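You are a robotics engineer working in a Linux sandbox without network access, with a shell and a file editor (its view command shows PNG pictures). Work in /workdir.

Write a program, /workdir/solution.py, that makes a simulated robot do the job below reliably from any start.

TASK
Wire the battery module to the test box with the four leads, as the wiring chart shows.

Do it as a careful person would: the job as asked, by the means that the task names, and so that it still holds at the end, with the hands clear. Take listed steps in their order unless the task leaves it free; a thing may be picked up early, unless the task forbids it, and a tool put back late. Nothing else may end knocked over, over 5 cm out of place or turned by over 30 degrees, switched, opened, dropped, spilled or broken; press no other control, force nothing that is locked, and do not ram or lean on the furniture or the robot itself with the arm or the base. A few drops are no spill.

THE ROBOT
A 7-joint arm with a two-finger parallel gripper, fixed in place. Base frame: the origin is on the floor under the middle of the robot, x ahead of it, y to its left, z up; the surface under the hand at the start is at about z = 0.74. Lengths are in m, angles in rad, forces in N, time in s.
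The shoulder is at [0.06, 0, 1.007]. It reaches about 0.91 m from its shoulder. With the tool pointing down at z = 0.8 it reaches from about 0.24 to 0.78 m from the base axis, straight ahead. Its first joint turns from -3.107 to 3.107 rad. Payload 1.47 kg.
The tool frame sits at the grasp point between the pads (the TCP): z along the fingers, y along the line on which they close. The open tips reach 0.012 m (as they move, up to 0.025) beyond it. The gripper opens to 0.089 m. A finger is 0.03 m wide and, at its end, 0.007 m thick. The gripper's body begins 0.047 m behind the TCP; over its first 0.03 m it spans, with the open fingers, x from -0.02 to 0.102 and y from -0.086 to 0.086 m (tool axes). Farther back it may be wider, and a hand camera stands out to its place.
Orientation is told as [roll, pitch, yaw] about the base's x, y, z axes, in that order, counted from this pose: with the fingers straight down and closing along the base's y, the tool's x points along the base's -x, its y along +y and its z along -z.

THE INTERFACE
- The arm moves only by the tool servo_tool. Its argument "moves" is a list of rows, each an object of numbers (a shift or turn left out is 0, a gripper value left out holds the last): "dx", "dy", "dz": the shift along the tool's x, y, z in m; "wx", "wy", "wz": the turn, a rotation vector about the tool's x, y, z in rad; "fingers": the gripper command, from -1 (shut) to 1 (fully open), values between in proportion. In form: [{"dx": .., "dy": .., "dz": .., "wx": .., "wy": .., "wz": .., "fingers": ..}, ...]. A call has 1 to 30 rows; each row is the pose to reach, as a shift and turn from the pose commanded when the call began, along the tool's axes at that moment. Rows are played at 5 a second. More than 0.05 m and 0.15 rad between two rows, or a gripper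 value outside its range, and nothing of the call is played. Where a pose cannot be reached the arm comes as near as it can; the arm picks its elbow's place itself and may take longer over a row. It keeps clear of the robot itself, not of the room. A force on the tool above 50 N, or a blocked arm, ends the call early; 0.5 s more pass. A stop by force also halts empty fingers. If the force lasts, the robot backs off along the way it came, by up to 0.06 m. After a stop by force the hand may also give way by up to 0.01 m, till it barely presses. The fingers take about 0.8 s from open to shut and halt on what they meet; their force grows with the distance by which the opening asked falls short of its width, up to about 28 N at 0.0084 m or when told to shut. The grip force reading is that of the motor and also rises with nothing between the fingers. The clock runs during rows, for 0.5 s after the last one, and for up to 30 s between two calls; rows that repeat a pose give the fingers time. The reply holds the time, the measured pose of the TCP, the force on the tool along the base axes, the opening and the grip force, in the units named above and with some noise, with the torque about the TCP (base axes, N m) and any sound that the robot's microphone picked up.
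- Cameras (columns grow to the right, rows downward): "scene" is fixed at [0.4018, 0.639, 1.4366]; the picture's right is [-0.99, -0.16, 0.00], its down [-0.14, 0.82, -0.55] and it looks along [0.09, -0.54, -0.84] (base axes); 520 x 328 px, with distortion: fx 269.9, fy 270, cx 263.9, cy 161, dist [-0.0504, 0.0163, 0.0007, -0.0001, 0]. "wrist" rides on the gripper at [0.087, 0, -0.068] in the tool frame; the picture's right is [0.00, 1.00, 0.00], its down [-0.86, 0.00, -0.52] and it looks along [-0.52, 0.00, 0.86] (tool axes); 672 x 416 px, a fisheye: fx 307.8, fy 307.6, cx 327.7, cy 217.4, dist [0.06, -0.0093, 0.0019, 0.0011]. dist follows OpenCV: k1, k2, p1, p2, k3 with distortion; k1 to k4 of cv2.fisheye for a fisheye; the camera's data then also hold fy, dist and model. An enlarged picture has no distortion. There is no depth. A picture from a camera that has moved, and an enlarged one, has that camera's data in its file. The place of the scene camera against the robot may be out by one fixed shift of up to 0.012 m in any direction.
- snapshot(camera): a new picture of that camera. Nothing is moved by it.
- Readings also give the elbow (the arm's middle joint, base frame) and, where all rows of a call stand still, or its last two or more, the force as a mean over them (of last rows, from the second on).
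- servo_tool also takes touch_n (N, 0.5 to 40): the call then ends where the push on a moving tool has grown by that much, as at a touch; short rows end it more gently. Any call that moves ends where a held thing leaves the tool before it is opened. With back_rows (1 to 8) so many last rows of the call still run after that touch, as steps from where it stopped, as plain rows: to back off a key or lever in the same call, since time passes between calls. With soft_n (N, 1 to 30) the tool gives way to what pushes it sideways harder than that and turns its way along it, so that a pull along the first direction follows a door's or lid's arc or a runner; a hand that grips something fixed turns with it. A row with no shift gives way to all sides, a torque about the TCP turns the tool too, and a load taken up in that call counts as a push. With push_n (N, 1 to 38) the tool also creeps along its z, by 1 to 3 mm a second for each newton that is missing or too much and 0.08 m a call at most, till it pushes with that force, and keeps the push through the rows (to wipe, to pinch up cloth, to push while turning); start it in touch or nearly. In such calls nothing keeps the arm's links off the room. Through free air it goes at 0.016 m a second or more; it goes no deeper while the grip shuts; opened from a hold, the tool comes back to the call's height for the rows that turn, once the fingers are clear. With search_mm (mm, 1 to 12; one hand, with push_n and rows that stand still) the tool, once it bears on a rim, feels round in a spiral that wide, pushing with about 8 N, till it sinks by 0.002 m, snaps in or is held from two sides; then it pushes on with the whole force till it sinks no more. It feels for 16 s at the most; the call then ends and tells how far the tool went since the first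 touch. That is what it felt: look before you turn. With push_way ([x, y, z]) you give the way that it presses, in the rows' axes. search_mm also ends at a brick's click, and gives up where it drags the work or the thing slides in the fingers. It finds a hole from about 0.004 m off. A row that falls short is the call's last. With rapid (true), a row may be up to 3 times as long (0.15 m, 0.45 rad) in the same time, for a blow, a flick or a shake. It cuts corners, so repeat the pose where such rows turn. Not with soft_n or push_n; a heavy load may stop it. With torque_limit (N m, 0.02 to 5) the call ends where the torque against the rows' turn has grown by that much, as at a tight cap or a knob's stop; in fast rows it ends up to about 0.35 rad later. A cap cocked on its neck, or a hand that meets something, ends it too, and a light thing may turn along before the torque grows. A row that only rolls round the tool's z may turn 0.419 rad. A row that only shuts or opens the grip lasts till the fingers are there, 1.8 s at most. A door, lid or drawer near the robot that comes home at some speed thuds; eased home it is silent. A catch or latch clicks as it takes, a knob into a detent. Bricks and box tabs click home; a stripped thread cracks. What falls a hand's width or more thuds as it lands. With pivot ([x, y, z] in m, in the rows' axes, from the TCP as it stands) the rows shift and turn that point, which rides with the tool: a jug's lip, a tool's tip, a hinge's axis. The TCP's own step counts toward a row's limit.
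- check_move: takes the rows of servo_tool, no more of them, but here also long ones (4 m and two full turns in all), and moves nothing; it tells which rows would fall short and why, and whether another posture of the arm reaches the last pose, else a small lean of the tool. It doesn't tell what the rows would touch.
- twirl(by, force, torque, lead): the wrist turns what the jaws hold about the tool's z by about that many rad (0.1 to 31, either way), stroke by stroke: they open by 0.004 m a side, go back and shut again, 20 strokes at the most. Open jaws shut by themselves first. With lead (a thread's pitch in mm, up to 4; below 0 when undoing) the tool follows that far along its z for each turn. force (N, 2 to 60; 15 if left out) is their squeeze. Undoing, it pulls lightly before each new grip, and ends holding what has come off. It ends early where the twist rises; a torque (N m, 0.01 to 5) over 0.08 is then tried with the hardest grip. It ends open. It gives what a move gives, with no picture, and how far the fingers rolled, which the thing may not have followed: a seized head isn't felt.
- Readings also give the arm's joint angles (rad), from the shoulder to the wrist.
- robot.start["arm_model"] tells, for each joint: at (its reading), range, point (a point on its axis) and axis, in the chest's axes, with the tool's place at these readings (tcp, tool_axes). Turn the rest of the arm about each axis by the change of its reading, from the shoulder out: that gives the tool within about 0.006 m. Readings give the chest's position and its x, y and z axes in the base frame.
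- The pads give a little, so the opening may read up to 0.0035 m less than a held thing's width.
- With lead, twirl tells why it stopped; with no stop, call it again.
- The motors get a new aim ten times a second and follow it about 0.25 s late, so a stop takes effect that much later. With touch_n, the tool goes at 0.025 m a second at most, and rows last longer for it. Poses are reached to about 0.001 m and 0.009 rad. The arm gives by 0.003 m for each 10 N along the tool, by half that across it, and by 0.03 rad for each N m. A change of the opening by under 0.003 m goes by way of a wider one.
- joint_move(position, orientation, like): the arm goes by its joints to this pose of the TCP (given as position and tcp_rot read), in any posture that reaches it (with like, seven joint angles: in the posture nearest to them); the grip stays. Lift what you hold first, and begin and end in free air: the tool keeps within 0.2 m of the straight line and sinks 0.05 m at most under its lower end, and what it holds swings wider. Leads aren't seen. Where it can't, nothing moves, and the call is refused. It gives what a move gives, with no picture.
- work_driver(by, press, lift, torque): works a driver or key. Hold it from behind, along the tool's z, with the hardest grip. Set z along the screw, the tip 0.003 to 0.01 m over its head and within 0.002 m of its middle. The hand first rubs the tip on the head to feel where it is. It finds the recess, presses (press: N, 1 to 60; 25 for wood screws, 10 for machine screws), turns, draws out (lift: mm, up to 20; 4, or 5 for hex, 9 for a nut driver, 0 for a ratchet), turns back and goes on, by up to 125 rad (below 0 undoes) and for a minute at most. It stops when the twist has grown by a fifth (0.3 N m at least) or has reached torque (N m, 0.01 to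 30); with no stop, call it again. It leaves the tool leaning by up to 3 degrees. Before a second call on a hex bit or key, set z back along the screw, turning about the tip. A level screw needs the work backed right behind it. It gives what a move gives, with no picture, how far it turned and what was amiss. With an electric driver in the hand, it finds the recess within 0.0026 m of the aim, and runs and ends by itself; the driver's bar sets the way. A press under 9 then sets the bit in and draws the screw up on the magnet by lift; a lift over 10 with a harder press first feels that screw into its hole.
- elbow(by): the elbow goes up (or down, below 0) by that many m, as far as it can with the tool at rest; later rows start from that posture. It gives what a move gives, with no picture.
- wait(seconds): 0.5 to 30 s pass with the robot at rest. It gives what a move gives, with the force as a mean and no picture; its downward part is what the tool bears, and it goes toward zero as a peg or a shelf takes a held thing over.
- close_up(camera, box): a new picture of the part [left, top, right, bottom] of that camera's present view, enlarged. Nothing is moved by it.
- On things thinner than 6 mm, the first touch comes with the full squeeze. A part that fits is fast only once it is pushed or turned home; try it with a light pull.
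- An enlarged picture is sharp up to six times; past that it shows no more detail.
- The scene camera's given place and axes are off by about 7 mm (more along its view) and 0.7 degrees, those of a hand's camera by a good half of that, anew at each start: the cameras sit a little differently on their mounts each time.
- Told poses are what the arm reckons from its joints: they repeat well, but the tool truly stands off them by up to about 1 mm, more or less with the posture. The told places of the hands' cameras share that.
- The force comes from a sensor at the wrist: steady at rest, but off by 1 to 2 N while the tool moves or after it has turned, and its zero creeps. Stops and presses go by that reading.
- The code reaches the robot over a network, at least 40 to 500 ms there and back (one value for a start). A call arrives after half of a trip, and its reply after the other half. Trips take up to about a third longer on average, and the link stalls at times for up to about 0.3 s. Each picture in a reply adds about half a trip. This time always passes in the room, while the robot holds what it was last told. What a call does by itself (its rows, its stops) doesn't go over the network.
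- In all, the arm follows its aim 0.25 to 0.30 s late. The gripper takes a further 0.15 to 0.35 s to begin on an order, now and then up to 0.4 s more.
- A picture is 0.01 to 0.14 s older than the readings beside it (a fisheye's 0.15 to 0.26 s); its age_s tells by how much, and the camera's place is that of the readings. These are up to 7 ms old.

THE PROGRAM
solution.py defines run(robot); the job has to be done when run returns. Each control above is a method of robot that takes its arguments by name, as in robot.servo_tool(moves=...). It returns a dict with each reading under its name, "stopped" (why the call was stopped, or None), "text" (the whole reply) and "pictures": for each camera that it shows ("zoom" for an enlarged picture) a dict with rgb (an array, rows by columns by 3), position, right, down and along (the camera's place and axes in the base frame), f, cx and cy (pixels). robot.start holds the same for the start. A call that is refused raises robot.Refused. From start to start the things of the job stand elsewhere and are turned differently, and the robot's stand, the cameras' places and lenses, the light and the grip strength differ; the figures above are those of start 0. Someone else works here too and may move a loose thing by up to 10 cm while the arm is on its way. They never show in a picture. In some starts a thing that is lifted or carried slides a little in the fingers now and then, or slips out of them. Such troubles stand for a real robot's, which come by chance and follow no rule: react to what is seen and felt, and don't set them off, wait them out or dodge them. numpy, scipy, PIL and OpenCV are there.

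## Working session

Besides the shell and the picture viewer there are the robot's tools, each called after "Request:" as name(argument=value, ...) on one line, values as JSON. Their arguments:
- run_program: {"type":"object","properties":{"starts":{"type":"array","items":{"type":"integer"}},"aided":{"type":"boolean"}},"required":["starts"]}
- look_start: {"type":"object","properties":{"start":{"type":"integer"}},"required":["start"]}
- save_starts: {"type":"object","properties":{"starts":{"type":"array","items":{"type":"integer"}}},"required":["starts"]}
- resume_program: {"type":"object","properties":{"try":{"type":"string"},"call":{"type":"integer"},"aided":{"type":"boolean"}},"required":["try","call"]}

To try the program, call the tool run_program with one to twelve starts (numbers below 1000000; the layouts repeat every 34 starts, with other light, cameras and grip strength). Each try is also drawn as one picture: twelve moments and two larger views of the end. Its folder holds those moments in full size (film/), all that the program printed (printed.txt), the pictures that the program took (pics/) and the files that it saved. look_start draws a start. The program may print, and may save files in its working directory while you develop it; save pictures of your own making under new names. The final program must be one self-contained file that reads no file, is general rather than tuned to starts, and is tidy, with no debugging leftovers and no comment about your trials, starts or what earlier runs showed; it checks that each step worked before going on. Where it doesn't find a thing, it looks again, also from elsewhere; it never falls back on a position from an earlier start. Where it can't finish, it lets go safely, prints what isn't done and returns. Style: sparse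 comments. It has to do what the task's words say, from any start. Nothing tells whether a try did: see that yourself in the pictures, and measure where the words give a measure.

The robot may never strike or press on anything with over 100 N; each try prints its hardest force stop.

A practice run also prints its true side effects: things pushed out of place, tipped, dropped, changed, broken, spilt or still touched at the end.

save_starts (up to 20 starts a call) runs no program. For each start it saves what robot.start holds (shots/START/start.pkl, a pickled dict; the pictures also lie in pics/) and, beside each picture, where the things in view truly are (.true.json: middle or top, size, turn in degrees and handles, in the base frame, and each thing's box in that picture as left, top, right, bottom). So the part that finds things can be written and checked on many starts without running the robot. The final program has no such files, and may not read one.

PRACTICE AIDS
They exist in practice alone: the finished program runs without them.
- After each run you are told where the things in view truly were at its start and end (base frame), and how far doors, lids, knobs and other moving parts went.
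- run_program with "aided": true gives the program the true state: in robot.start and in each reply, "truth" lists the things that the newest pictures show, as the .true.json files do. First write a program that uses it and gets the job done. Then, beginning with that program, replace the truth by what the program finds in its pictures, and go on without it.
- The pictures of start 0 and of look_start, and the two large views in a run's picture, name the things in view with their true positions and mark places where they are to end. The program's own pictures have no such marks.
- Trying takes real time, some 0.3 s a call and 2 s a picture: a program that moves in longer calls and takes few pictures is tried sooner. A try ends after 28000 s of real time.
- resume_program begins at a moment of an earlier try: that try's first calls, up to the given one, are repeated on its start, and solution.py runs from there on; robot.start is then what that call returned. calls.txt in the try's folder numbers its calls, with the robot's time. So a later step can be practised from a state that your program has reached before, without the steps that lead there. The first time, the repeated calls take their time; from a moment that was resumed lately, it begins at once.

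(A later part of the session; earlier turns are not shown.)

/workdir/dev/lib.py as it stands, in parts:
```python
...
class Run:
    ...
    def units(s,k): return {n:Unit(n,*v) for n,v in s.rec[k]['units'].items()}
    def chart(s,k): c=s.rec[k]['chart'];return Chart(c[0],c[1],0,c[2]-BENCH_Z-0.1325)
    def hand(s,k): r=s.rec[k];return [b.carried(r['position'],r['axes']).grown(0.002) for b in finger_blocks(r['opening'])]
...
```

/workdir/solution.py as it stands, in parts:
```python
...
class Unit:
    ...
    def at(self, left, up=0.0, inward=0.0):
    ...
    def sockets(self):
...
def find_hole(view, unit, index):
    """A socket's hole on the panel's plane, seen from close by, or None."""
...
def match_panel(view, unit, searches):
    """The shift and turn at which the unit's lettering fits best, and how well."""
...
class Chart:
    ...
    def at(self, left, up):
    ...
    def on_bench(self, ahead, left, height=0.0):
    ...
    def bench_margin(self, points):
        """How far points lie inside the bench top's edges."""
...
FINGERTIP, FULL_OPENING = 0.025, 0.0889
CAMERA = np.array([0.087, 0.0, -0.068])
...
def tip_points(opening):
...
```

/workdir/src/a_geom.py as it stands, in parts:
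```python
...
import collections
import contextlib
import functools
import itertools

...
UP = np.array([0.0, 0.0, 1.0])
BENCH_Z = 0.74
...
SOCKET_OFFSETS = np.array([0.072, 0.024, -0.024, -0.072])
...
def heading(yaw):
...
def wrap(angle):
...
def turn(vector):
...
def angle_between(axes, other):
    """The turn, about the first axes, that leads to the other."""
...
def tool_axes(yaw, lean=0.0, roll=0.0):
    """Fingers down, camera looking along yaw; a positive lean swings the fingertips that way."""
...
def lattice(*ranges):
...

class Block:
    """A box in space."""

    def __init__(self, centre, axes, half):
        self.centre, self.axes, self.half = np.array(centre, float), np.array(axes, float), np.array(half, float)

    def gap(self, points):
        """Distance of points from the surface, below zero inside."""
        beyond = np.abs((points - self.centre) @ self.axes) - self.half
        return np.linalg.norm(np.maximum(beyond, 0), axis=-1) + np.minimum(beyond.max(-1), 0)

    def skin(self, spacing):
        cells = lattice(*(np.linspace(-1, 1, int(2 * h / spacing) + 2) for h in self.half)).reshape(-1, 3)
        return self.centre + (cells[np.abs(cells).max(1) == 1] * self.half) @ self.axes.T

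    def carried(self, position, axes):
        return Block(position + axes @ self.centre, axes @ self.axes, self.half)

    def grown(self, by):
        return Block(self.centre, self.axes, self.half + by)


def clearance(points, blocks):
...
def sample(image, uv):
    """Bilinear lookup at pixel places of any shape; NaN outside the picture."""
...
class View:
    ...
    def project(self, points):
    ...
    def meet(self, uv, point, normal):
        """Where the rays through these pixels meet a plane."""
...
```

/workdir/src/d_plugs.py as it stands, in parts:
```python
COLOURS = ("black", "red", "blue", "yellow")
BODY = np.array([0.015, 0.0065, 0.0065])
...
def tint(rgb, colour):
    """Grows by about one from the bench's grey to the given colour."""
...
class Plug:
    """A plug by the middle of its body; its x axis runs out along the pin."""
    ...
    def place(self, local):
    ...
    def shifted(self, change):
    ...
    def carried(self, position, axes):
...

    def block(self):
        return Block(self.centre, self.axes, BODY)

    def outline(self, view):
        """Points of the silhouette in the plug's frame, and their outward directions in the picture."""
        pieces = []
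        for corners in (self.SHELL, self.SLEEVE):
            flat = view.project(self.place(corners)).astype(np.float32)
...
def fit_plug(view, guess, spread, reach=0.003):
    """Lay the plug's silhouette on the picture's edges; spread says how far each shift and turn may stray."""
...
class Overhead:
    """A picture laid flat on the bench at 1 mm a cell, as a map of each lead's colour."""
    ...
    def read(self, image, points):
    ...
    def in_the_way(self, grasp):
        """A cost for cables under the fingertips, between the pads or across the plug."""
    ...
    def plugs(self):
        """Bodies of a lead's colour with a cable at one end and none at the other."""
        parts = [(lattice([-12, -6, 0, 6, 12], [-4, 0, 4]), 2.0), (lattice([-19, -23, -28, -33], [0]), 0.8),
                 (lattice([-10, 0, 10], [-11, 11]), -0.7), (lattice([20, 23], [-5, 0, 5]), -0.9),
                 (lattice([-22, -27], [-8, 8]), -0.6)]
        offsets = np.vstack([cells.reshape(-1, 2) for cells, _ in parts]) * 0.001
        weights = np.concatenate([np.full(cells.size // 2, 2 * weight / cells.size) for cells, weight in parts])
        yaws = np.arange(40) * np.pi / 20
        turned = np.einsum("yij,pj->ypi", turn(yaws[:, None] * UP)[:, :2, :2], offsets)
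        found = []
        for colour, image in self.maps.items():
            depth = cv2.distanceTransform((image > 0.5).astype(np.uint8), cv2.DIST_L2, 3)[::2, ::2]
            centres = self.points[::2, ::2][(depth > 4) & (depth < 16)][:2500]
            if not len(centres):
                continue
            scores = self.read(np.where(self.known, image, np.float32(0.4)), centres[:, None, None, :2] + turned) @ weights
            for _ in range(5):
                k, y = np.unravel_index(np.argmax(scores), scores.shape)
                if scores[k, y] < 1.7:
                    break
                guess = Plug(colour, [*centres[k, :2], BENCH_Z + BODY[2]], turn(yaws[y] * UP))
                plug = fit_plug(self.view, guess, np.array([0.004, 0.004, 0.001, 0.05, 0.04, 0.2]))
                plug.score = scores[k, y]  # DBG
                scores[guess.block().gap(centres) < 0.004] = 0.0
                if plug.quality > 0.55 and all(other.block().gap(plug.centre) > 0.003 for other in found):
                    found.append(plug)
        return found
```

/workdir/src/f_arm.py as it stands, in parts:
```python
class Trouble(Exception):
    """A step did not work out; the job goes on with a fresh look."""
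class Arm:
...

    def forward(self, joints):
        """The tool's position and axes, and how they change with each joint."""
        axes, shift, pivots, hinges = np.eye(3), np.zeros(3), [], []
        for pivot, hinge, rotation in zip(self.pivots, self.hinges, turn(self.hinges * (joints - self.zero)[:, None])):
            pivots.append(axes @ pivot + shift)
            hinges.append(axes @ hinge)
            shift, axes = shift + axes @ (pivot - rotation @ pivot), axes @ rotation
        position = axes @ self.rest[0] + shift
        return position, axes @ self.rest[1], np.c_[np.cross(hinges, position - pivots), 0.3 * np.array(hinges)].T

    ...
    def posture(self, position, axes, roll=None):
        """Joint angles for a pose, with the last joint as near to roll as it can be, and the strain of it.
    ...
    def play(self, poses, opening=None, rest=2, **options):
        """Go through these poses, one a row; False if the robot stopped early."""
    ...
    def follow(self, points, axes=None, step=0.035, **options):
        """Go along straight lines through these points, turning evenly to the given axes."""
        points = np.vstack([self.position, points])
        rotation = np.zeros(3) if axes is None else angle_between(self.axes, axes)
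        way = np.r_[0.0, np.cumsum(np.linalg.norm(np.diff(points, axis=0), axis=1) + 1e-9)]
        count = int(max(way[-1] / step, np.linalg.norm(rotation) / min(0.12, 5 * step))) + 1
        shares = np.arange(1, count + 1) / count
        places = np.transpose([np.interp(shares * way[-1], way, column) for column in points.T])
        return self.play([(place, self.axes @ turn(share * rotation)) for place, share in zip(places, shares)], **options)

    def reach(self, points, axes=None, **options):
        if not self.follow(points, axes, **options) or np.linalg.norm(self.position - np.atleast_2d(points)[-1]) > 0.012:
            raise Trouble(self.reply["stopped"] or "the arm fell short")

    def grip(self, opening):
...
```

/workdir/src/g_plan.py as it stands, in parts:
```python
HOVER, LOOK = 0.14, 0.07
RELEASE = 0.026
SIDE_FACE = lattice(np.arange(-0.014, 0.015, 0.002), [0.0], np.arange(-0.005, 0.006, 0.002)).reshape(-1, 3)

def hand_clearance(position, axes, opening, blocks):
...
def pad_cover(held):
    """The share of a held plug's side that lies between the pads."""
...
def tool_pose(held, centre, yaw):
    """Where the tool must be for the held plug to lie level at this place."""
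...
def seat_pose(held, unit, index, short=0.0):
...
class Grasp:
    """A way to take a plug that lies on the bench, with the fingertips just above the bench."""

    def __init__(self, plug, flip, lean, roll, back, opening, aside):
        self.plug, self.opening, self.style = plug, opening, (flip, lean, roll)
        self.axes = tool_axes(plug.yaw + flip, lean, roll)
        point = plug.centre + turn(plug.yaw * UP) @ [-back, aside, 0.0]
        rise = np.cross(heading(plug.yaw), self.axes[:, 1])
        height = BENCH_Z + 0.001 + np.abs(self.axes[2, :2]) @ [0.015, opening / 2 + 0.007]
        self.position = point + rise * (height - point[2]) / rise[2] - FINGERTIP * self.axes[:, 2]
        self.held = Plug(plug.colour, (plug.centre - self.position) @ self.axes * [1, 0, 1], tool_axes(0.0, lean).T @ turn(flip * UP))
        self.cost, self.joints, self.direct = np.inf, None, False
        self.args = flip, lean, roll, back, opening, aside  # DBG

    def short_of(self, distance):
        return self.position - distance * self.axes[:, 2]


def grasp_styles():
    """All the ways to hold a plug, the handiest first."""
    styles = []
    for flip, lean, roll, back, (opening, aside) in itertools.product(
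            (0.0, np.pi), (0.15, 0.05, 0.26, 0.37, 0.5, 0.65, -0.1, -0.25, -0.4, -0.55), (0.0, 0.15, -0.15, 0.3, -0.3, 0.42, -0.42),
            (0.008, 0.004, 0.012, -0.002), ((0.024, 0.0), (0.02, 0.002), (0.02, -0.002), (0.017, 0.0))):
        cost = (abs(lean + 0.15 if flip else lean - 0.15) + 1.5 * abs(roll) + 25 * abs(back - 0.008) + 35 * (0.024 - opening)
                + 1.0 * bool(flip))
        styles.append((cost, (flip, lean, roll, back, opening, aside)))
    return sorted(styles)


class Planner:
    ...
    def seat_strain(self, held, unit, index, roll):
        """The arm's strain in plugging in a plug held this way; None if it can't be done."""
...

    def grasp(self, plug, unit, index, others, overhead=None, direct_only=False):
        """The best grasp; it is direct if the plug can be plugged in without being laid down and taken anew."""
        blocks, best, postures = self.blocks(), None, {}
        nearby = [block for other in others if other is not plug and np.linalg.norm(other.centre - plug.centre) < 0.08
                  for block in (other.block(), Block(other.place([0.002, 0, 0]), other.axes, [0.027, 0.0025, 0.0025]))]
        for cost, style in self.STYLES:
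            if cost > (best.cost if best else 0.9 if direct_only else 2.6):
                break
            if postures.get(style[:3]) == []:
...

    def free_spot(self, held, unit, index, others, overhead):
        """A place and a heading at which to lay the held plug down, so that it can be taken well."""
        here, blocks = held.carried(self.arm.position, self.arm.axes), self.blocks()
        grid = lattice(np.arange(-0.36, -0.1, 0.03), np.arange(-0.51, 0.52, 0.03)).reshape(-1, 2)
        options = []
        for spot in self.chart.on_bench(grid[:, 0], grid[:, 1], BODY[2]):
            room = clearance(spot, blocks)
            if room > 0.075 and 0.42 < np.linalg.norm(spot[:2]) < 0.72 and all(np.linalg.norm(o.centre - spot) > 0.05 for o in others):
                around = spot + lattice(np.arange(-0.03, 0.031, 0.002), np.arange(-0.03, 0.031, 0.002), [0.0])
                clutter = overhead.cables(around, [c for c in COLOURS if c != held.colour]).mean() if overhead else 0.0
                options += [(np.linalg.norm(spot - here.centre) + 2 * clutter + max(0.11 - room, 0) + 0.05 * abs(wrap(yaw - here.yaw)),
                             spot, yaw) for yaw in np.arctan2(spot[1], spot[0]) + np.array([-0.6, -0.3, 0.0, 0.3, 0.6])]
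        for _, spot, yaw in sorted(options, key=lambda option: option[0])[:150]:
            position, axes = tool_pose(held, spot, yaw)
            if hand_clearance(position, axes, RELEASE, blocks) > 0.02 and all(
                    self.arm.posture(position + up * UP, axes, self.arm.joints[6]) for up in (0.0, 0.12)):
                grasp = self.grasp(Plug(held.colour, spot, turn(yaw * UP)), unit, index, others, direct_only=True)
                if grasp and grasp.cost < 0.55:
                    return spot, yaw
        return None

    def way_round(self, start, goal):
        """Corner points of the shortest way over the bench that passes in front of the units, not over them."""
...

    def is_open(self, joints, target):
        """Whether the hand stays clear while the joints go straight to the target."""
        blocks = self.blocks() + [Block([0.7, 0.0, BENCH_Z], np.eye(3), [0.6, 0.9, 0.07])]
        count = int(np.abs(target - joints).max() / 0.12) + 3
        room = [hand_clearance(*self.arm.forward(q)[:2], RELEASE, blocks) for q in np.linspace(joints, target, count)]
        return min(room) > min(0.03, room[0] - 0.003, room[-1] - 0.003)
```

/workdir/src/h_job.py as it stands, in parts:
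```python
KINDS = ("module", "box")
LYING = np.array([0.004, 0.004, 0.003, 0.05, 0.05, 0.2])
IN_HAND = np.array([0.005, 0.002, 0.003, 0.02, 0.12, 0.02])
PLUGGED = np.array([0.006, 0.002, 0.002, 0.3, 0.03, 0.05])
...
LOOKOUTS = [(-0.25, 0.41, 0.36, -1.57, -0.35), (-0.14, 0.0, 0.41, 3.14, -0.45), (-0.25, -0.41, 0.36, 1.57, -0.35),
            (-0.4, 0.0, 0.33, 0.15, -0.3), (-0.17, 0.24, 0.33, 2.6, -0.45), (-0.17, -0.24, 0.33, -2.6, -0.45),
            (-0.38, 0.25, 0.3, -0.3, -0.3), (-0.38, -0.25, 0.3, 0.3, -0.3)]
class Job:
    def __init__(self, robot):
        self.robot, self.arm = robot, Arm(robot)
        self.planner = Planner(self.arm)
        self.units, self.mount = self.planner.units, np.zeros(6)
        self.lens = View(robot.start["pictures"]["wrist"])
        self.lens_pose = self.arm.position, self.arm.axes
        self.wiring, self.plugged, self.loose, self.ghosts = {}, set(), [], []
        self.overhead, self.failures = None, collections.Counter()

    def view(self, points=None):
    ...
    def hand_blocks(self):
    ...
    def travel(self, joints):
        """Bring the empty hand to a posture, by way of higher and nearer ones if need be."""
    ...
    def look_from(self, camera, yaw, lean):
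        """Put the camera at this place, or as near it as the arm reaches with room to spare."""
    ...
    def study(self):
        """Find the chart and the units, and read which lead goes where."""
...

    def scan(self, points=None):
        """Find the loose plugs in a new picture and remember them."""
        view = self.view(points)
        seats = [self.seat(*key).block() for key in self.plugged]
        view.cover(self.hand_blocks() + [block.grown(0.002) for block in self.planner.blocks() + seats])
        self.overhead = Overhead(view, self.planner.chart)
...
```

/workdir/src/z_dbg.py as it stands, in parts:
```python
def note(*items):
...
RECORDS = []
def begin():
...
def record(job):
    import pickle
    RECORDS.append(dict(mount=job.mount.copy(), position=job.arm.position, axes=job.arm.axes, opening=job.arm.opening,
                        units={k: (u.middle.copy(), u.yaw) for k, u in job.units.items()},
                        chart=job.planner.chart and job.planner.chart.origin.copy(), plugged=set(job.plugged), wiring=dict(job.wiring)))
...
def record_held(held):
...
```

View /workdir/dev/img/o.png

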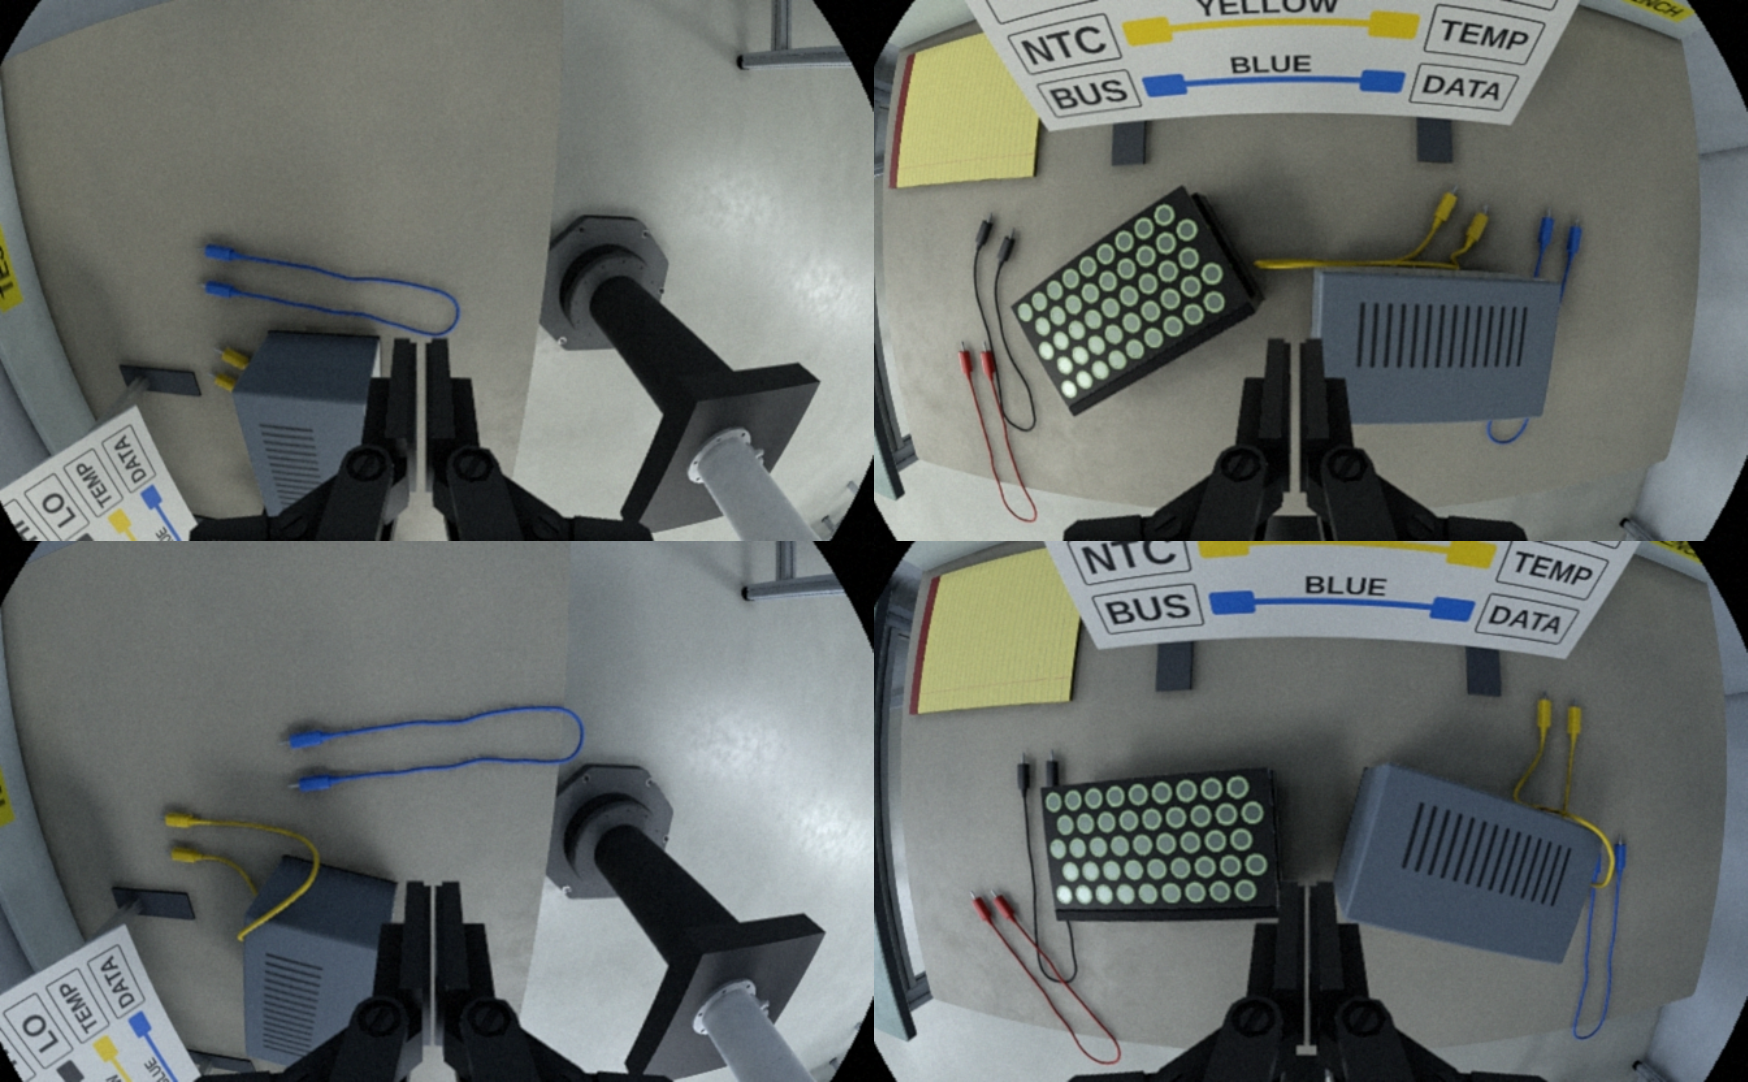

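```bash
cd /workdir; python3 - <<'E'
p='src/a_geom.py';s=open(p).read()
s=s.replace('''    def skin(self, spacing):''','''    def entry(self, origin, rays):
        """How far along each ray the box begins; infinite where it is missed."""
        ways = rays @ self.axes + 1e-12
        middle, half = (self.centre - origin) @ self.axes / ways, self.half / np.abs(ways)
        near, far = (middle - half).max(-1), (middle + half).min(-1)
        return np.where((0 < near) & (near < far), near, np.inf)

    def skin(self, spacing):''')
open(p,'w').write(s)

p='src/d_plugs.py';s=open(p).read()
s=s.replace('''    def block(self):
        return Block(self.centre, self.axes, BODY)
''','''    def block(self):
        return Block(self.centre, self.axes, BODY)

    def settle(self, view):
        """Slide the plug along the line of sight till it lies on the bench."""
        self.centre = view.meet(view.project(self.centre), (BENCH_Z + BODY[2]) * UP, UP)
''')
s=s.replace('''                plug.score = scores[k, y]  # DBG
''','''                plug.settle(self.view)
                plug.score = scores[k, y]  # DBG
''')
s+='''

def trace_cable(views, colour, chart, blocks):
    """Points in space at which the pictures agree on a thin line of this colour."""
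    lines, depths = [], []
    for view in views:
        rays = view.rays(lattice(np.arange(view.size[1]), np.arange(view.size[0]))[..., ::-1])
        depth = np.min([block.entry(view.origin, rays) for block in blocks], axis=0).clip(0, 2).astype(np.float32)
        depth = cv2.erode(depth * view.free, np.ones((3, 3)))
        if colour == "black":
            depth[depth < 2] = 0.0
        line = cv2.morphologyEx(cv2.GaussianBlur(tint(view.rgb, colour), (0, 0), 0.8), cv2.MORPH_TOPHAT, np.ones((11, 11)))
        if colour == "black":
            line -= np.max([cv2.morphologyEx(cv2.blur(tint(view.rgb, other), (3, 3)), cv2.MORPH_TOPHAT, np.ones((11, 11)))
                            for other in COLOURS[1:]], axis=0)
        lines.append(line)
        depths.append(depth)
    heights, cloud = BENCH_Z + np.arange(0.0025, 0.2, 0.0015), []
    for view, line, depth in zip(views, lines, depths):
        crest = (line == cv2.dilate(line, np.ones((1, 5)))) | (line == cv2.dilate(line, np.ones((5, 1))))
        rays = view.rays(np.argwhere(crest & (line > 0.5) & (depth > 0))[:, ::-1])
        rays = rays[rays[:, 2] < -0.55]
        points = view.origin + rays[:, None] * ((heights - view.origin[2]) / rays[:, 2:])[..., None]
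        seen = np.array([np.linalg.norm(points - v.origin, axis=-1) < sample(d, v.project(points)) for v, d in zip(views, depths)])
        strength = np.nan_to_num([sample(image, v.project(points)) for v, image in zip(views, lines)])
        agree, deny = (seen & (strength > 0.35)).sum(0), (seen & (strength < 0.2)).sum(0)
        valid = (agree >= np.where(heights < BENCH_Z + 0.003, 2, 3)) & (deny == 0) & seen[views.index(view)]
        score = np.where(valid, (seen * strength).sum(0) - (heights - BENCH_Z), -1.0)
        cloud += list(points[np.arange(len(points)), score.argmax(1)][valid.any(1)])
    cloud = np.reshape(cloud, (-1, 3))
    cloud = cloud[(chart.bench_margin(cloud) > -0.02) & (np.min([block.gap(cloud) for block in blocks], axis=0) > 0.001)]
    return cloud[np.unique(np.round(cloud / 0.003), axis=0, return_index=True)[1]]


def cable_pieces(cloud, colour):
    """Short straight stretches of a traced cable, each as a plug would be told, with its steepness."""
    pieces = []
    for point in cloud:
        near = cloud[np.linalg.norm(cloud - point, axis=1) < 0.014]
        if len(near) > 5 and all(np.linalg.norm(piece.centre - near.mean(0)) > 0.007 for piece, _ in pieces):
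            _, spread, ways = np.linalg.svd(near - near.mean(0), full_matrices=False)
            if spread[1] < 0.4 * spread[0] and spread[0] > 0.005 * np.sqrt(len(near)):
                pieces.append((Plug(colour, near.mean(0), turn(np.arctan2(ways[0, 1], ways[0, 0]) * UP)), abs(ways[0, 2])))
    return pieces


def far_end(points, start):
    """The point that lies farthest from start along the cable."""
    points = np.vstack([start, points])
    gaps = np.linalg.norm(points[:, None] - points, axis=-1)
    lengths = shortest_path(gaps + 4 * np.maximum(gaps - 0.02, 0), indices=0)
    crowded = (gaps < 0.03).sum(1) > 2
    return points[np.argmax(lengths * crowded)]
'''
open(p,'w').write(s)

p='src/g_plan.py';s=open(p).read()
s=s.replace('''        height = BENCH_Z + 0.001 + np.abs(self.axes[2, :2]) @ [0.015, opening / 2 + 0.007]
''','''        height = max(BENCH_Z + 0.001 + np.abs(self.axes[2, :2]) @ [0.015, opening / 2 + 0.007], point[2] - 0.008)
''').replace('''"""A way to take a plug that lies on the bench, with the fingertips just above the bench."""''','''"""A way to take a plug or a piece of cable, with the fingertips just above what it lies on."""''')
a=s.index("    def grasp(self, plug, unit, index, others");b=s.index("    def free_spot(")
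s=s[:a]+'''    def crowding(self, grasp, others):
        """A cost for coming near other things on the way to a grasp; None if the hand would touch one."""
        blocks = self.blocks()
        nearby = [block for other in others if other is not grasp.plug and np.linalg.norm(other.centre - grasp.plug.centre) < 0.08
                  for block in (other.block(), Block(other.place([0.002, 0, 0]), other.axes, [0.027, 0.0025, 0.0025]))]
        gap = clearance(grasp.position + tip_points(grasp.opening) @ grasp.axes.T, nearby)
        room = hand_clearance(grasp.position, grasp.axes, grasp.opening, blocks) if gap > 0.0005 else 0.0
        if room < 0.004 or any(hand_clearance(grasp.short_of(d), grasp.axes, grasp.opening, blocks) < 0.004 + 0.08 * d
                               for d in (0.035, LOOK, HOVER)):
            return None
        return 60 * max(0.012 - room, 0) + 100 * max(0.003 - gap, 0)

    def postures(self, grasp):
        """For each side of the last joint's stop that serves: the joints at hover, that joint at the grasp, the strain."""
        pairs = [(self.arm.posture(grasp.short_of(HOVER), grasp.axes, roll), self.arm.posture(grasp.position, grasp.axes, roll))
                 for roll in (2.0, -2.0)]
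        return [(high[0], low[0][6], max(high[1], low[1])) for high, low in pairs if high and low]

    def grasp(self, plug, unit, index, others, worst, overhead=None, direct_only=False):
        """The best grasp; it is direct if the plug can be plugged in without being laid down and taken anew."""
        best, postures = None, {}
        for cost, style in self.STYLES:
            if cost > (best.cost if best else worst):
                break
            if postures.get(style[:3]) == []:
                continue
            grasp = Grasp(plug, *style)
            cover = pad_cover(grasp.held)
            crowding = self.crowding(grasp, others) if cover > 0.3 else None
            if crowding is None:
                continue
            if grasp.style not in postures:
                postures[grasp.style] = self.postures(grasp)
            cost += crowding + max(0.5 - cover, 0) + (overhead.in_the_way(grasp) if overhead else 0.0)
            for joints, roll, strain in postures[grasp.style] if cost < (best.cost if best else worst) else []:
                seating = self.seat_strain(grasp.held, unit, index, roll)
                total = cost + 0.8 * strain + (0.8 * (not style[0]) if seating is None else 0.8 * seating)
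                if total < grasp.cost and not (direct_only and seating is None):
                    grasp.cost, grasp.joints, grasp.direct = total, joints, seating is not None
            if grasp.cost < (best.cost if best else worst):
                best = grasp
        return best

    def pinch(self, pieces, end, others, overhead, spent):
        """The best way to take a lead by its cable, a little way from the given end."""
        options, best = [], None
        for piece, steepness in pieces:
            distance = np.linalg.norm(piece.centre - end)
            if distance > 0.04 and self.chart.bench_margin(piece.centre) > 0.005:
                cost = 4 * abs(distance - 0.07) + steepness + sum(np.linalg.norm(piece.centre - place) < 0.025 for place in spent)
                options += [(cost + abs(lean), Grasp(piece, flip, lean, 0.0, 0.0, 0.022, 0.0))
                            for flip in (0.0, np.pi) for lean in (0.0, 0.15, -0.15, 0.3, -0.3)]
        for cost, grasp in sorted(options, key=lambda option: option[0]):
            if best and cost > best.cost:
                break
            crowding = self.crowding(grasp, others)
            for joints, _, strain in self.postures(grasp) if crowding is not None else []:
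                total = cost + crowding + 2 * strain + 2 * overhead.in_the_way(grasp) * (grasp.position[2] < BENCH_Z + 0.04)
                if total < (best.cost if best else np.inf):
                    grasp.cost, grasp.joints, best = total, joints, grasp
        return best

    def spots(self, room):
        """Places on the front of the bench that the arm reaches easily."""
        grid = lattice(np.arange(-0.42, -0.1, 0.03), np.arange(-0.54, 0.55, 0.03)).reshape(-1, 2)
        blocks = self.blocks()
        return [spot for spot in self.chart.on_bench(grid[:, 0], grid[:, 1], BODY[2])
                if clearance(spot, blocks) > room and 0.36 < np.linalg.norm(spot[:2]) < 0.72]

    def drag_goal(self, start, end, others, anchor):
        """Where to pull a cable that is held at start, so that the plug at its end trails into the open."""
        blocks, slack, options = self.blocks(), 1.1 * np.linalg.norm(end - start), []
        for spot in self.spots(0.07):
            points, length = even_steps(self.way_round(start, spot), 0.02)
            plug = end * [1, 1, 0] + points[0] * UP
            for point in points:
                plug = point + (plug - point) * min(1.0, slack / (np.linalg.norm(plug - point) + 1e-9))
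            askew = abs(wrap(np.arctan2(*(plug - spot)[1::-1]) - np.arctan2(plug[1], plug[0])))
            cost = (0.5 * length + 10 * max(0.09 - clearance(plug, blocks), 0) + 5 * max(np.linalg.norm(plug[:2]) - 0.68, 0)
                    + 0.3 * max(askew - 0.5, 0) + 10 * max(0.06 - np.linalg.norm((plug - end)[:2]), 0)
                    + 3 * max(0.1 - self.chart.bench_margin(spot), 0) + 10 * max(0.08 - self.chart.bench_margin(plug), 0)
                    + sum(8 * max(0.05 - np.linalg.norm((other.centre - place)[:2]), 0) for other in others for place in (plug, spot)))
            if anchor is not None:
                cost += 10 * max(np.linalg.norm(spot - anchor) + slack - CABLE + 0.03, 0)
            options.append((cost, spot))
        return min(options, key=lambda option: option[0])[1]

'''+s[b:]
a=s.index("        grid = lattice(np.arange(-0.36, -0.1, 0.03)");b=s.index("                around = spot + ")
s=s[:a]+'''        options = []
        for spot in self.spots(0.075):
            room = clearance(spot, blocks)
            if self.chart.bench_margin(spot) > 0.09 and all(np.linalg.norm(o.centre - spot) > 0.05 for o in others):
'''+s[b:]
s=s.replace('''                grasp = self.grasp(Plug(held.colour, spot, turn(yaw * UP)), unit, index, others, direct_only=True)
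                if grasp and grasp.cost < 0.55:
''','''                if self.grasp(Plug(held.colour, spot, turn(yaw * UP)), unit, index, others, 0.55, direct_only=True):
''')
s=s.replace('''    def is_open(self''','''    def sweep(self, grip, goal, axes, heights):
        """Poses that bring a point of the hand low over the bench to above the goal, turning the tool to these axes."""
        arm, blocks = self.arm, self.blocks()
        start, rotation = arm.position + arm.axes @ grip, angle_between(arm.axes, axes)
        way, first = self.way_round(start, goal), hand_clearance(arm.position, arm.axes, arm.opening, blocks)
        for height in heights:
            corners = np.vstack([start, way * [1, 1, 0] + (BENCH_Z + height) * UP])
            points, _ = even_steps(corners, 0.022, np.linalg.norm(rotation) / 0.09)
            rows = np.arange(1, len(points) + 1)
            upright = arm.axes @ turn(rotation * rows[:, None] / len(rows))
            hinges = np.cross(points, UP) / np.linalg.norm(points[:, :2], axis=1, keepdims=True)
            needed = [next((tilt for tilt in np.arange(0.0, 0.55, 0.1)
                            if arm.posture(point - turn(tilt * hinge) @ plain @ grip, turn(tilt * hinge) @ plain)), 0.0)
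                      for point, hinge, plain in zip(points, hinges, upright)]
            tilts = np.minimum((needed - 0.04 * np.abs(rows[:, None] - rows)).max(1), 0.04 * np.minimum(rows, rows[::-1] - 1))
            poses = [(point - tilted @ grip, tilted) for point, tilted in zip(points, turn(tilts[:, None] * hinges) @ upright)]
            if min(hand_clearance(*pose, arm.opening, blocks) for pose in poses) > min(0.012, first - 0.002):
                break
        return poses

    def is_open(self''')
s=s.replace("RELEASE = 0.026\n","RELEASE, CABLE = 0.026, 0.5\n")
s=s.replace("(0.0, 0.15, -0.15, 0.3, -0.3, 0.42, -0.42)","(0.0, 0.15, -0.15, 0.3, -0.3)")
open(p,'w').write(s)

p='src/a_geom.py';s=open(p).read()
s=s.replace('''class Block:''','''def even_steps(corners, step, least=0):
    """Evenly spaced points along straight lines through the corners, without the first, and the whole length."""
    run = np.r_[0.0, np.cumsum(np.linalg.norm(np.diff(corners, axis=0), axis=1) + 1e-9)]
    stops = np.linspace(0.0, run[-1], int(max(run[-1] / step, least)) + 2)[1:]
    return np.transpose([np.interp(stops, run, column) for column in corners.T]), run[-1]


class Block:''')
open(p,'w').write(s)

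p='src/f_arm.py';s=open(p).read()
a=s.index("        points = np.vstack([self.position, points])");b=s.index("    def reach(")
s=s[:a]+'''        rotation = np.zeros(3) if axes is None else angle_between(self.axes, axes)
        places, _ = even_steps(np.vstack([self.position, points]), step, np.linalg.norm(rotation) / min(0.12, 5 * step))
        return self.play([(place, self.axes @ turn(rotation * k / len(places))) for k, place in enumerate(places, 1)], **options)

'''+s[b:]
open(p,'w').write(s)

p='src/h_job.py';s=open(p).read()
a=s.index("    def scan(self");
s=s[:a]+'''    def relocate(self, kind):
        """Find a unit anew by its lettering, in case it was moved."""
        unit, side = self.units[kind], 1 if kind == "box" else -1
        for distance, slope, aside in ((0.33, 0.85, 0.1), (0.24, 0.7, 0.1), (0.33, 0.8, 0.5), (0.24, 0.7, 0.1)):
            yaw = unit.yaw + side * aside
            self.look_from(unit.middle + distance * (np.sin(slope) * UP - np.cos(slope) * heading(yaw)), yaw, 0.35)
            view = self.view()
            view.cover(self.hand_blocks())
            pose, fit = match_panel(view, unit, [(0.009, 0.003, 0.04, 0.04), (0.003, 0.0005, 0.03, 0.005)])
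            if fit < 0.85:
                pose, fit = match_panel(view, unit, [(0.12, 0.004, 0.48, 0.06), (0.004, 0.001, 0.06, 0.01)])
            note("panel", kind, pose, fit)  # DBG
            if fit > 0.7 and np.abs(pose * [1, 1, 0.1]).max() < 0.003:
                return
            if fit > 0.7:
                unit.middle, unit.yaw = unit.at(pose[1], 0.0, pose[0]), unit.yaw + pose[2]

    def scan(self, points=None):
        """Find the loose plugs in a new picture and remember them."""
        view = self.view(points)
        view.cover(self.hand_blocks())
        self.views.append(copy.deepcopy(view))
        seats = [self.seat(*key).block() for key in self.plugged]
        view.cover([block.grown(0.002) for block in self.planner.blocks() + seats])
        self.overhead = Overhead(view, self.planner.chart)
        found = [plug for plug in self.overhead.plugs() if all(np.linalg.norm(plug.centre - ghost) > 0.01 for ghost in self.ghosts)
                 and self.open_ends(plug.colour)]
        for plug in found:
            same = [old for old in self.loose if old.colour == plug.colour and np.linalg.norm(old.centre - plug.centre) < 0.012]
            if all(plug.blur < 1.5 * old.blur for old in same):
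                self.loose = [old for old in self.loose if old not in same] + [plug]
        note("scan", *[f"{p.colour}{p.centre.round(3)} {np.degrees(p.yaw):.0f} s{p.score:.1f} q{p.quality:.2f};" for p in found])  # DBG
        return found

    def survey(self, lookouts, until=lambda: False):
        """Scan from these (camera, yaw, lean) in turn."""
        self.views.clear()
        for lookout in lookouts:
            with contextlib.suppress(Trouble):
                self.look_from(*lookout)
                self.scan()
            if until():
                return

    def lookouts(self, count):
        """Views over the whole bench, the nearest first."""
        places = [(self.planner.chart.on_bench(*lookout[:3]), *lookout[3:]) for lookout in LOOKOUTS[:count]]
        return sorted(places, key=lambda place: np.linalg.norm(place[0] - self.arm.position))

    def known(self, colour):
        return [plug for plug in self.loose if plug.colour == colour]

    def forget(self, plugs):
        self.loose = [plug for plug in self.loose if plug not in plugs]

    def open_ends(self, colour):
        return [kind for kind in KINDS if (colour, kind) not in self.plugged]

    def plan(self, plug, kind, others, overhead=None):
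        worst = 1.5 + 0.25 * min(self.failures[plug.colour], 4) + 0.5 * bool(overhead)
        return self.planner.grasp(plug, self.units[kind], self.wiring[plug.colour, kind], others, worst, overhead)

    def pick(self, grasp, kind):
        """Take a plug after a close look at it, and tell how it sits in the hand."""
        arm, plug = self.arm, grasp.plug
        self.travel(grasp.joints)
        for _ in range(3):
            arm.reach(grasp.short_of(HOVER), grasp.axes, opening=grasp.opening, rest=0)
            camera = grasp.short_of(LOOK) + grasp.axes @ CAMERA
            if clearance(np.linspace(camera, plug.place([-0.03, 0, 0]), 40), self.planner.blocks()) > 0.008:
                self.descend(grasp.short_of(LOOK))
            self.forget([plug])
            seen = self.scan(plug.place(lattice([-0.055, 0.045], [-0.06, 0.06], [0.0])))
            match = [new for new in seen if new.colour == plug.colour and np.linalg.norm(new.centre - plug.centre) < 0.02]
            if not match:
                self.ghosts.append(plug.centre)
                raise Trouble(f"the {plug.colour} plug is not where it was seen")
            plug = min(match, key=lambda new: np.linalg.norm(new.centre - plug.centre))
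            free = fit_plug(self.overhead.view, plug, LYING, 0.0015)
            if free.centre[2] > plug.centre[2] + 0.0025 and free.quality > plug.quality - 0.02:
                plug.centre = free.centre
            better = self.plan(plug, kind, seen, self.overhead)
            note("grasp", plug.centre, np.degrees(plug.yaw), "free", free.centre[2], free.axes[2], free.quality, better and (better.args, float(round(better.cost, 2)), better.direct))  # DBG
            if not better:
                raise Trouble(f"there is no room to take the {plug.colour} plug")
            steady = np.linalg.norm(angle_between(grasp.axes, better.axes)) < 0.25 and abs(better.joints[6] - grasp.joints[6]) < 1
            if not steady:
                arm.reach(grasp.short_of(HOVER))
                self.travel(better.joints)
            grasp = better
            if steady:
                break
        self.close_in(grasp)
        held = Plug(plug.colour, (plug.centre - arm.position) @ arm.axes * [1, 0, 1], grasp.held.axes)
        self.forget([plug])
        if pad_cover(held) > 0.22:
            arm.grip(0.0)
        if not self.holds_plug():
            self.let_go()
            raise Trouble(f"the {plug.colour} plug was missed")
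        arm.reach(grasp.short_of(LOOK + 0.01), step=0.02, rest=0)
        return held

    def close_in(self, grasp, deeper=0.0):
        arm = self.arm
        start = LOOK if arm.position[2] < grasp.short_of(LOOK + 0.03)[2] else HOVER
        arm.reach(grasp.short_of(start), grasp.axes, opening=grasp.opening, rest=0)
        self.descend(grasp.short_of(0.02))
        miss = np.clip(grasp.short_of(0.02) - arm.position, -0.002, 0.002)
        arm.follow(grasp.short_of(-deeper) + miss, step=0.003, touch_n=4)

    def holds_plug(self):
        return 0.0105 < self.arm.opening < 0.0148

    def descend(self, position, axes=None):
        self.arm.reach(position, axes, step=0.005, touch_n=7, rest=1)

    def carry(self, held, centre, yaw):
        """Bring the held plug to a place above centre."""
        poses = self.planner.sweep(held.centre, centre, tool_pose(held, centre, yaw)[1], (0.085, 0.115, 0.15))
        if not self.arm.play(poses, touch_n=8):
            raise Trouble(f"the {held.colour} lead was held up on the way")
        if not self.holds_plug():
            raise Trouble(f"the {held.colour} plug slipped out")

    def measure_held(self, held, extra=()):
        """Where the plug really sits between the pads, and the picture that tells."""
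        arm = self.arm
        guess = held.carried(arm.position, arm.axes)
        view = self.view(np.vstack([guess.place(lattice([-0.035, 0.035], [-0.015, 0.015], [0.0])).reshape(-1, 3), *extra]))
        fits = [fit_plug(view, guess, IN_HAND, 0.002)]
        if fits[0].quality < 0.85:
            fits += [fit_plug(view, guess.shifted([slid, 0, sunk, 0, tipped, 0]), IN_HAND * [1, 1, 1, 1, 4, 1])
                     for slid, sunk, tipped in itertools.product((-0.005, 0.0, 0.005), (0.0, -0.004), (-0.25, 0.0, 0.25))]
        best = max(fits, key=lambda fit: fit.quality + 0.08 * (fit is fits[0]))
        change = np.r_[(best.centre - guess.centre) @ guess.axes, angle_between(guess.axes, best.axes)]  # DBG
        note("held", held.colour, held.centre, "change", change, fits[0].quality, best.quality)  # DBG
        record_held(held)  # DBG
        return (best.carried(-arm.position @ arm.axes, arm.axes.T) if best.quality > 0.35 else held), view

    def insert(self, held, kind):
        arm, unit, index = self.arm, self.units[kind], self.wiring[held.colour, kind]
        self.doubted.add(kind)
        self.carry(held, unit.at(SOCKET_OFFSETS[index], 0.0, -0.09), unit.yaw)
        held, _ = self.measure_held(held)
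        if self.planner.seat_strain(held, unit, index, arm.joints[6]) is None:
            self.doubted.discard(kind)
            return self.lay_down(held, kind)
        self.descend(*seat_pose(held, unit, index, 0.05))
        for _ in range(3):
            self.descend(*seat_pose(held, unit, index, 0.026))
            held, view = self.measure_held(held, [unit.at(SOCKET_OFFSETS[index], [-0.014, 0.014])])
            hole = find_hole(view, unit, index)
            if hole is None or not self.holds_plug():
                raise Trouble(f"the socket for the {held.colour} lead is not in sight")
            offset = hole - unit.sockets()[index]
            position, axes = seat_pose(held, unit, index)
            note("hole", offset @ unit.left, offset[2], "target", position + offset)  # DBG
            arm.reach(position + offset - 0.019 * unit.inward, axes, step=0.005)
            arm.reach(position + offset - 0.018 * unit.inward, axes, rest=1)
            if self.push_home(position + offset, unit):
                self.plugged.add((held.colour, kind))
                self.doubted.discard(kind)
                return self.let_go()
            arm.reach(arm.position - 0.012 * unit.inward, step=0.004)
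        raise Trouble(f"the {held.colour} plug would not go in")

    def push_home(self, target, unit):
        """Push the held plug in till it snaps; target is the tool's place with the plug right home."""
        arm = self.arm
        arm.follow(target + 0.003 * unit.inward, step=0.002, touch_n=10, rest=0)
        note("in", (target - arm.position) @ turn(unit.yaw * UP), arm.snapped())  # DBG
        for force in (18, 26):
            if arm.snapped():
                break
            feel = {"search_mm": 5} if (target - arm.position) @ unit.inward > 0.008 else {}
            arm.play([(arm.position, arm.axes)], rest=5, push_n=force, push_way=(unit.inward @ arm.axes).tolist(), **feel)
            note("pushed", feel, (target - arm.position) @ turn(unit.yaw * UP), arm.snapped())  # DBG
            if (target - arm.position) @ unit.inward > 0.008:
                break
        return arm.snapped()

    def let_go(self):
        arm = self.arm
        arm.follow(arm.position + np.clip(0.0002 * np.array(arm.reply["force"]), -0.003, 0.003), rest=0)
        arm.grip(max(RELEASE, arm.opening + 0.004))
        arm.follow(arm.position - 0.02 * arm.axes[:, 2], step=0.01, rest=0)
        arm.follow(arm.position - max(BENCH_Z + 0.165 - arm.position[2], 0.0) * arm.axes[:, 2], rest=0)

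    def set_down(self, grip, height):
        """Lower this point of the hand to a height over the bench, or till it bears, and let go."""
        arm = self.arm
        drop = (arm.position + arm.axes @ grip)[2] - BENCH_Z - height
        arm.follow(arm.position - drop * UP, step=0.005, touch_n=4, rest=0)
        self.let_go()
        self.scan()

    def lay_down(self, held, kind):
        """Put the held plug on a free part of the bench."""
        found = self.planner.free_spot(held, self.units[kind], self.wiring[held.colour, kind], self.loose, self.overhead)
        note("lay", found)  # DBG
        if found:
            self.carry(held, *found)
        self.set_down(held.centre, BODY[2] + 0.0005)

    def fetch(self, colour):
        """Draw a plug that can't be taken where it is into the open, by its cable."""
        arm, planner = self.arm, self.planner
        anchor = next((self.seat(colour, kind).centre for kind in KINDS if (colour, kind) in self.plugged), None)
        if self.known(colour):
            end = min(self.known(colour), key=lambda plug: np.linalg.norm(plug.centre[:2])).centre
        else:
            points = [piece.centre for piece, _ in self.trace(colour)]
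            end = far_end(points, far_end(points, points[0]) if anchor is None else anchor)
        bearing = np.arctan2(end[1], end[0])
        middle = end * [1, 1, 0] - 0.06 * heading(bearing) * (np.linalg.norm(end[:2]) > 0.5) + (BENCH_Z + 0.35) * UP
        self.survey([(middle - 0.07 * heading(bearing + side), bearing + side, -0.35) for side in (1.5, 2.6, -2.6, -1.5)])
        others = [plug for plug in self.loose if plug.colour != colour]
        grasp = planner.pinch(self.trace(colour), end, self.loose, self.overhead, self.pinched)
        if not grasp:
            raise Trouble(f"the {colour} lead can't be reached")
        self.pinched.append(grasp.plug.centre)
        goal = planner.drag_goal(grasp.plug.centre, end, others, anchor)
        note("FETCH", colour, "end", end, "pinch", grasp.plug.centre, grasp.plug.yaw, grasp.args, grasp.cost, "goal", goal)  # DBG
        self.travel(grasp.joints)
        self.close_in(grasp, 0.002)
        arm.grip(0.0)
        if not 0.0015 < arm.opening < 0.008:
            self.let_go()
            raise Trouble(f"the {colour} cable was missed")
        self.forget(self.known(colour))
        tip = FINGERTIP * UP
        arm.follow(grasp.short_of(0.03), step=0.005, touch_n=8, rest=0)
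        swing = turn((np.arctan2(goal[1], goal[0]) - np.arctan2(arm.position[1], arm.position[0])) * UP)
        axes = swing @ tool_axes(grasp.plug.yaw + grasp.style[0])
        arm.play(planner.sweep(tip, goal, axes, (0.035, 0.06, 0.085, 0.115, 0.15)), touch_n=6)
        self.put_away()

    def trace(self, colour):
        pieces = cable_pieces(trace_cable(list(self.views), colour, self.planner.chart, self.planner.blocks()), colour)
        note("trace", colour, len(self.views), len(pieces))  # DBG
        if not pieces:
            raise Trouble(f"the {colour} lead is not in sight")
        return pieces

    def put_away(self):
        """Lay down whatever is held, clear of the units, and draw the hand back."""
        arm, blocks = self.arm, self.planner.blocks()
        if arm.opening < 0.0015 or arm.reply["grasp_force"] < 8:
            if arm.position[2] < BENCH_Z + 0.15:
                self.let_go()
            if self.wiring:
                self.scan()
            return
        places = [arm.position + distance * heading(yaw) for distance in (0.0, 0.02, 0.04, 0.06)
                  for yaw in np.arctan2(arm.position[1], arm.position[0]) + np.pi * np.array([1.0, 0.75, 1.25, 0.5, 1.5])]
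        lowered = [place * [1, 1, 0] + (BENCH_Z + FINGERTIP) * UP for place in places]
        fits = [place for place, low in zip(places, lowered) if self.planner.chart.bench_margin(low) > 0.04
                and clearance(low, blocks) > 0.05 and hand_clearance(low, arm.axes, RELEASE, blocks) > 0.005]
        if fits:
            arm.follow(fits[0], step=0.005, touch_n=10, rest=0)
        self.set_down(FINGERTIP * UP, 0.003)

    def choose(self, colour):
        """The best grasp on a plug of this lead, and the unit that it is to go to."""
        options = []
        for plug in self.known(colour):
            kind = min(self.open_ends(colour), key=lambda kind: np.linalg.norm(self.units[kind].middle - plug.centre))
            options += [(grasp, kind) for grasp in [self.plan(plug, kind, self.loose)] if grasp]
        return min(options, key=lambda option: option[0].cost + 1 - option[0].plug.quality, default=None)

    def next_colour(self):
        """One lead at a time. Short links go first, so that the long ones come to lie over them."""
        def rank(colour):
            spread = np.linalg.norm(self.seat(colour, "module").centre - self.seat(colour, "box").centre)
            return self.failures[colour] // 5, len(self.open_ends(colour)), spread

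        return min((colour for colour in COLOURS if self.open_ends(colour)), key=rank)

    def check(self):
        """Look at every plug in its socket, and strike off those that are not home."""
        for kind in KINDS if self.arm.joints[6] < 0 else KINDS[::-1]:
            unit = self.units[kind]
            self.look_from(unit.at(0.0, 0.22, -0.05), unit.yaw + (0.3 if kind == "box" else -0.3), -0.1)
            view = self.view(unit.at([-0.1, 0.1] * 2, 0.0, [-0.06, -0.06, 0.01, 0.01]))
            for colour in COLOURS:
                seat = self.seat(colour, kind)
                fit = fit_plug(view, seat, PLUGGED)
                note("check", colour, kind, (fit.centre - seat.centre) @ seat.axes, fit.quality, find_hole(view, unit, self.wiring[colour, kind]))  # DBG

    def step(self):
        if not self.wiring:
            self.study()
            self.survey(self.lookouts(3))
        while self.doubted:
            self.relocate(self.doubted.pop())
        colour = self.next_colour()
        self.failures[colour] += 1
        if not self.known(colour):
            self.survey(self.lookouts(len(LOOKOUTS)), until=lambda: self.known(colour))
            self.ghosts.clear()
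        choice = self.choose(colour) if self.failures[colour] % 5 != 4 else None
        if not choice:
            return self.fetch(colour)
        grasp, kind = choice
        note("CHOICE", colour, kind, grasp.plug.centre, grasp.args, grasp.cost, grasp.direct)  # DBG
        held = self.pick(grasp, kind)
        if self.planner.seat_strain(held, self.units[kind], self.wiring[colour, kind], self.arm.joints[6]) is None:
            self.lay_down(held, kind)
        else:
            self.insert(held, kind)
        if (colour, kind) in self.plugged:
            self.failures[colour] = 0


def run(robot):
    begin()  # DBG
    job = Job(robot)
    for _ in range(26):
        try:
            if len(job.plugged) < 8:
                job.step()
            else:
                job.check()
                break
        except Trouble as trouble:
            note("TROUBLE", trouble)  # DBG
            print(trouble)  # DBG
            job.put_away()
    print(len(job.plugged), "plugged")
'''
s=s.replace('''        self.overhead, self.failures = None, collections.Counter()
''','''        self.overhead, self.views = None, collections.deque(maxlen=len(LOOKOUTS))
        self.failures, self.doubted, self.pinched = collections.Counter(), set(), []
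''')
s=s.replace("IN_HAND = np.array([0.005, 0.002, 0.003, 0.02, 0.12, 0.02])","IN_HAND = np.array([0.003, 0.002, 0.002, 0.02, 0.02, 0.02])")
open(p,'w').write(s)
p='src/a_geom.py';s=open(p).read()
s=s.replace("import contextlib\n","import contextlib\nimport copy\n");open(p,'w').write(s)
p='src/f_arm.py';s=open(p).read()
s=s.replace('''    def forward(self, joints):''','''    def snapped(self):
        return any(sound in str(self.reply.get("heard", "")) for sound in ("snap", "click"))

    def forward(self, joints):''');open(p,'w').write(s)
p='src/z_dbg.py';s=open(p).read()
s+='''    import pickle
    pickle.dump(RECORDS, open("records.pkl", "wb"))
''';open(p,'w').write(s)
E
python3 dev/build.py; python3 -c "import solution"; python3 -m pyflakes solution.py 2>/dev/null | head
```

```text
(no output)
```

Request:
run_program(starts=[5], aided=true)

```text
start 5: the program ran to its end; ended at 1411 s after 581 calls; force stops 0; side effects: none; picture: runs/012_start5/film.png
truly, at the start (base frame, m): red test lead middle [0.481, 0.468, 0.742]; red test plug middle [0.627, 0.42, 0.746], turned -117.0 degrees; red test plug middle [0.607, 0.381, 0.746], turned -117.0 degrees; black test lead middle [0.601, 0.354, 0.742]; black test plug middle [0.739, 0.336, 0.746], turned -112.0 degrees; yellow test lead middle [0.417, -0.347, 0.741]; yellow test plug middle [0.567, -0.313, 0.746], turned -85.0 degrees; yellow test plug middle [0.57, -0.357, 0.746], turned -85.0 degrees; blue test lead middle [0.536, -0.39, 0.742]; blue test plug middle [0.69, -0.396, 0.746], turned -127.0 degrees; blue test plug middle [0.664, -0.431, 0.746], turned -127.0 degrees; battery module middle [0.599, 0.126, 0.784], turned -78.0 degrees; test box middle [0.624, -0.126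, 0.798], turned -93.0 degrees
truly, at the end (base frame, m): red test lead middle [0.413, 0.003, 0.752]; red test plug middle [0.519, 0.136, 0.785], turned -79.0 degrees; red test plug middle [0.552, -0.048, 0.785], turned -94.0 degrees; black test lead middle [0.397, 0.117, 0.743]; black test plug middle [0.479, -0.043, 0.75], turned -138.0 degrees; yellow test lead middle [0.442, 0.014, 0.763]; yellow test plug middle [0.51, 0.183, 0.785], turned -79.0 degrees; yellow test plug middle [0.544, -0.143, 0.785], turned -95.0 degrees; blue test lead middle [0.411, -0.128, 0.747]; blue test plug middle [0.524, -0.164, 0.75], turned -144.0 degrees; blue test plug middle [0.539, -0.191, 0.785], turned -95.0 degrees; test box middle [0.624, -0.125, 0.798], turned -94.0 degrees
the black plug is not where it was seen
the black plug is not where it was seen
the black cable was missed
the black plug is not where it was seen
the red plug is not where it was seen
the blue plug is not where it was seen
there is no room to take the blue plug
the black plug is not where it was seen
the black plug is not where it was seen
5 plugged
```

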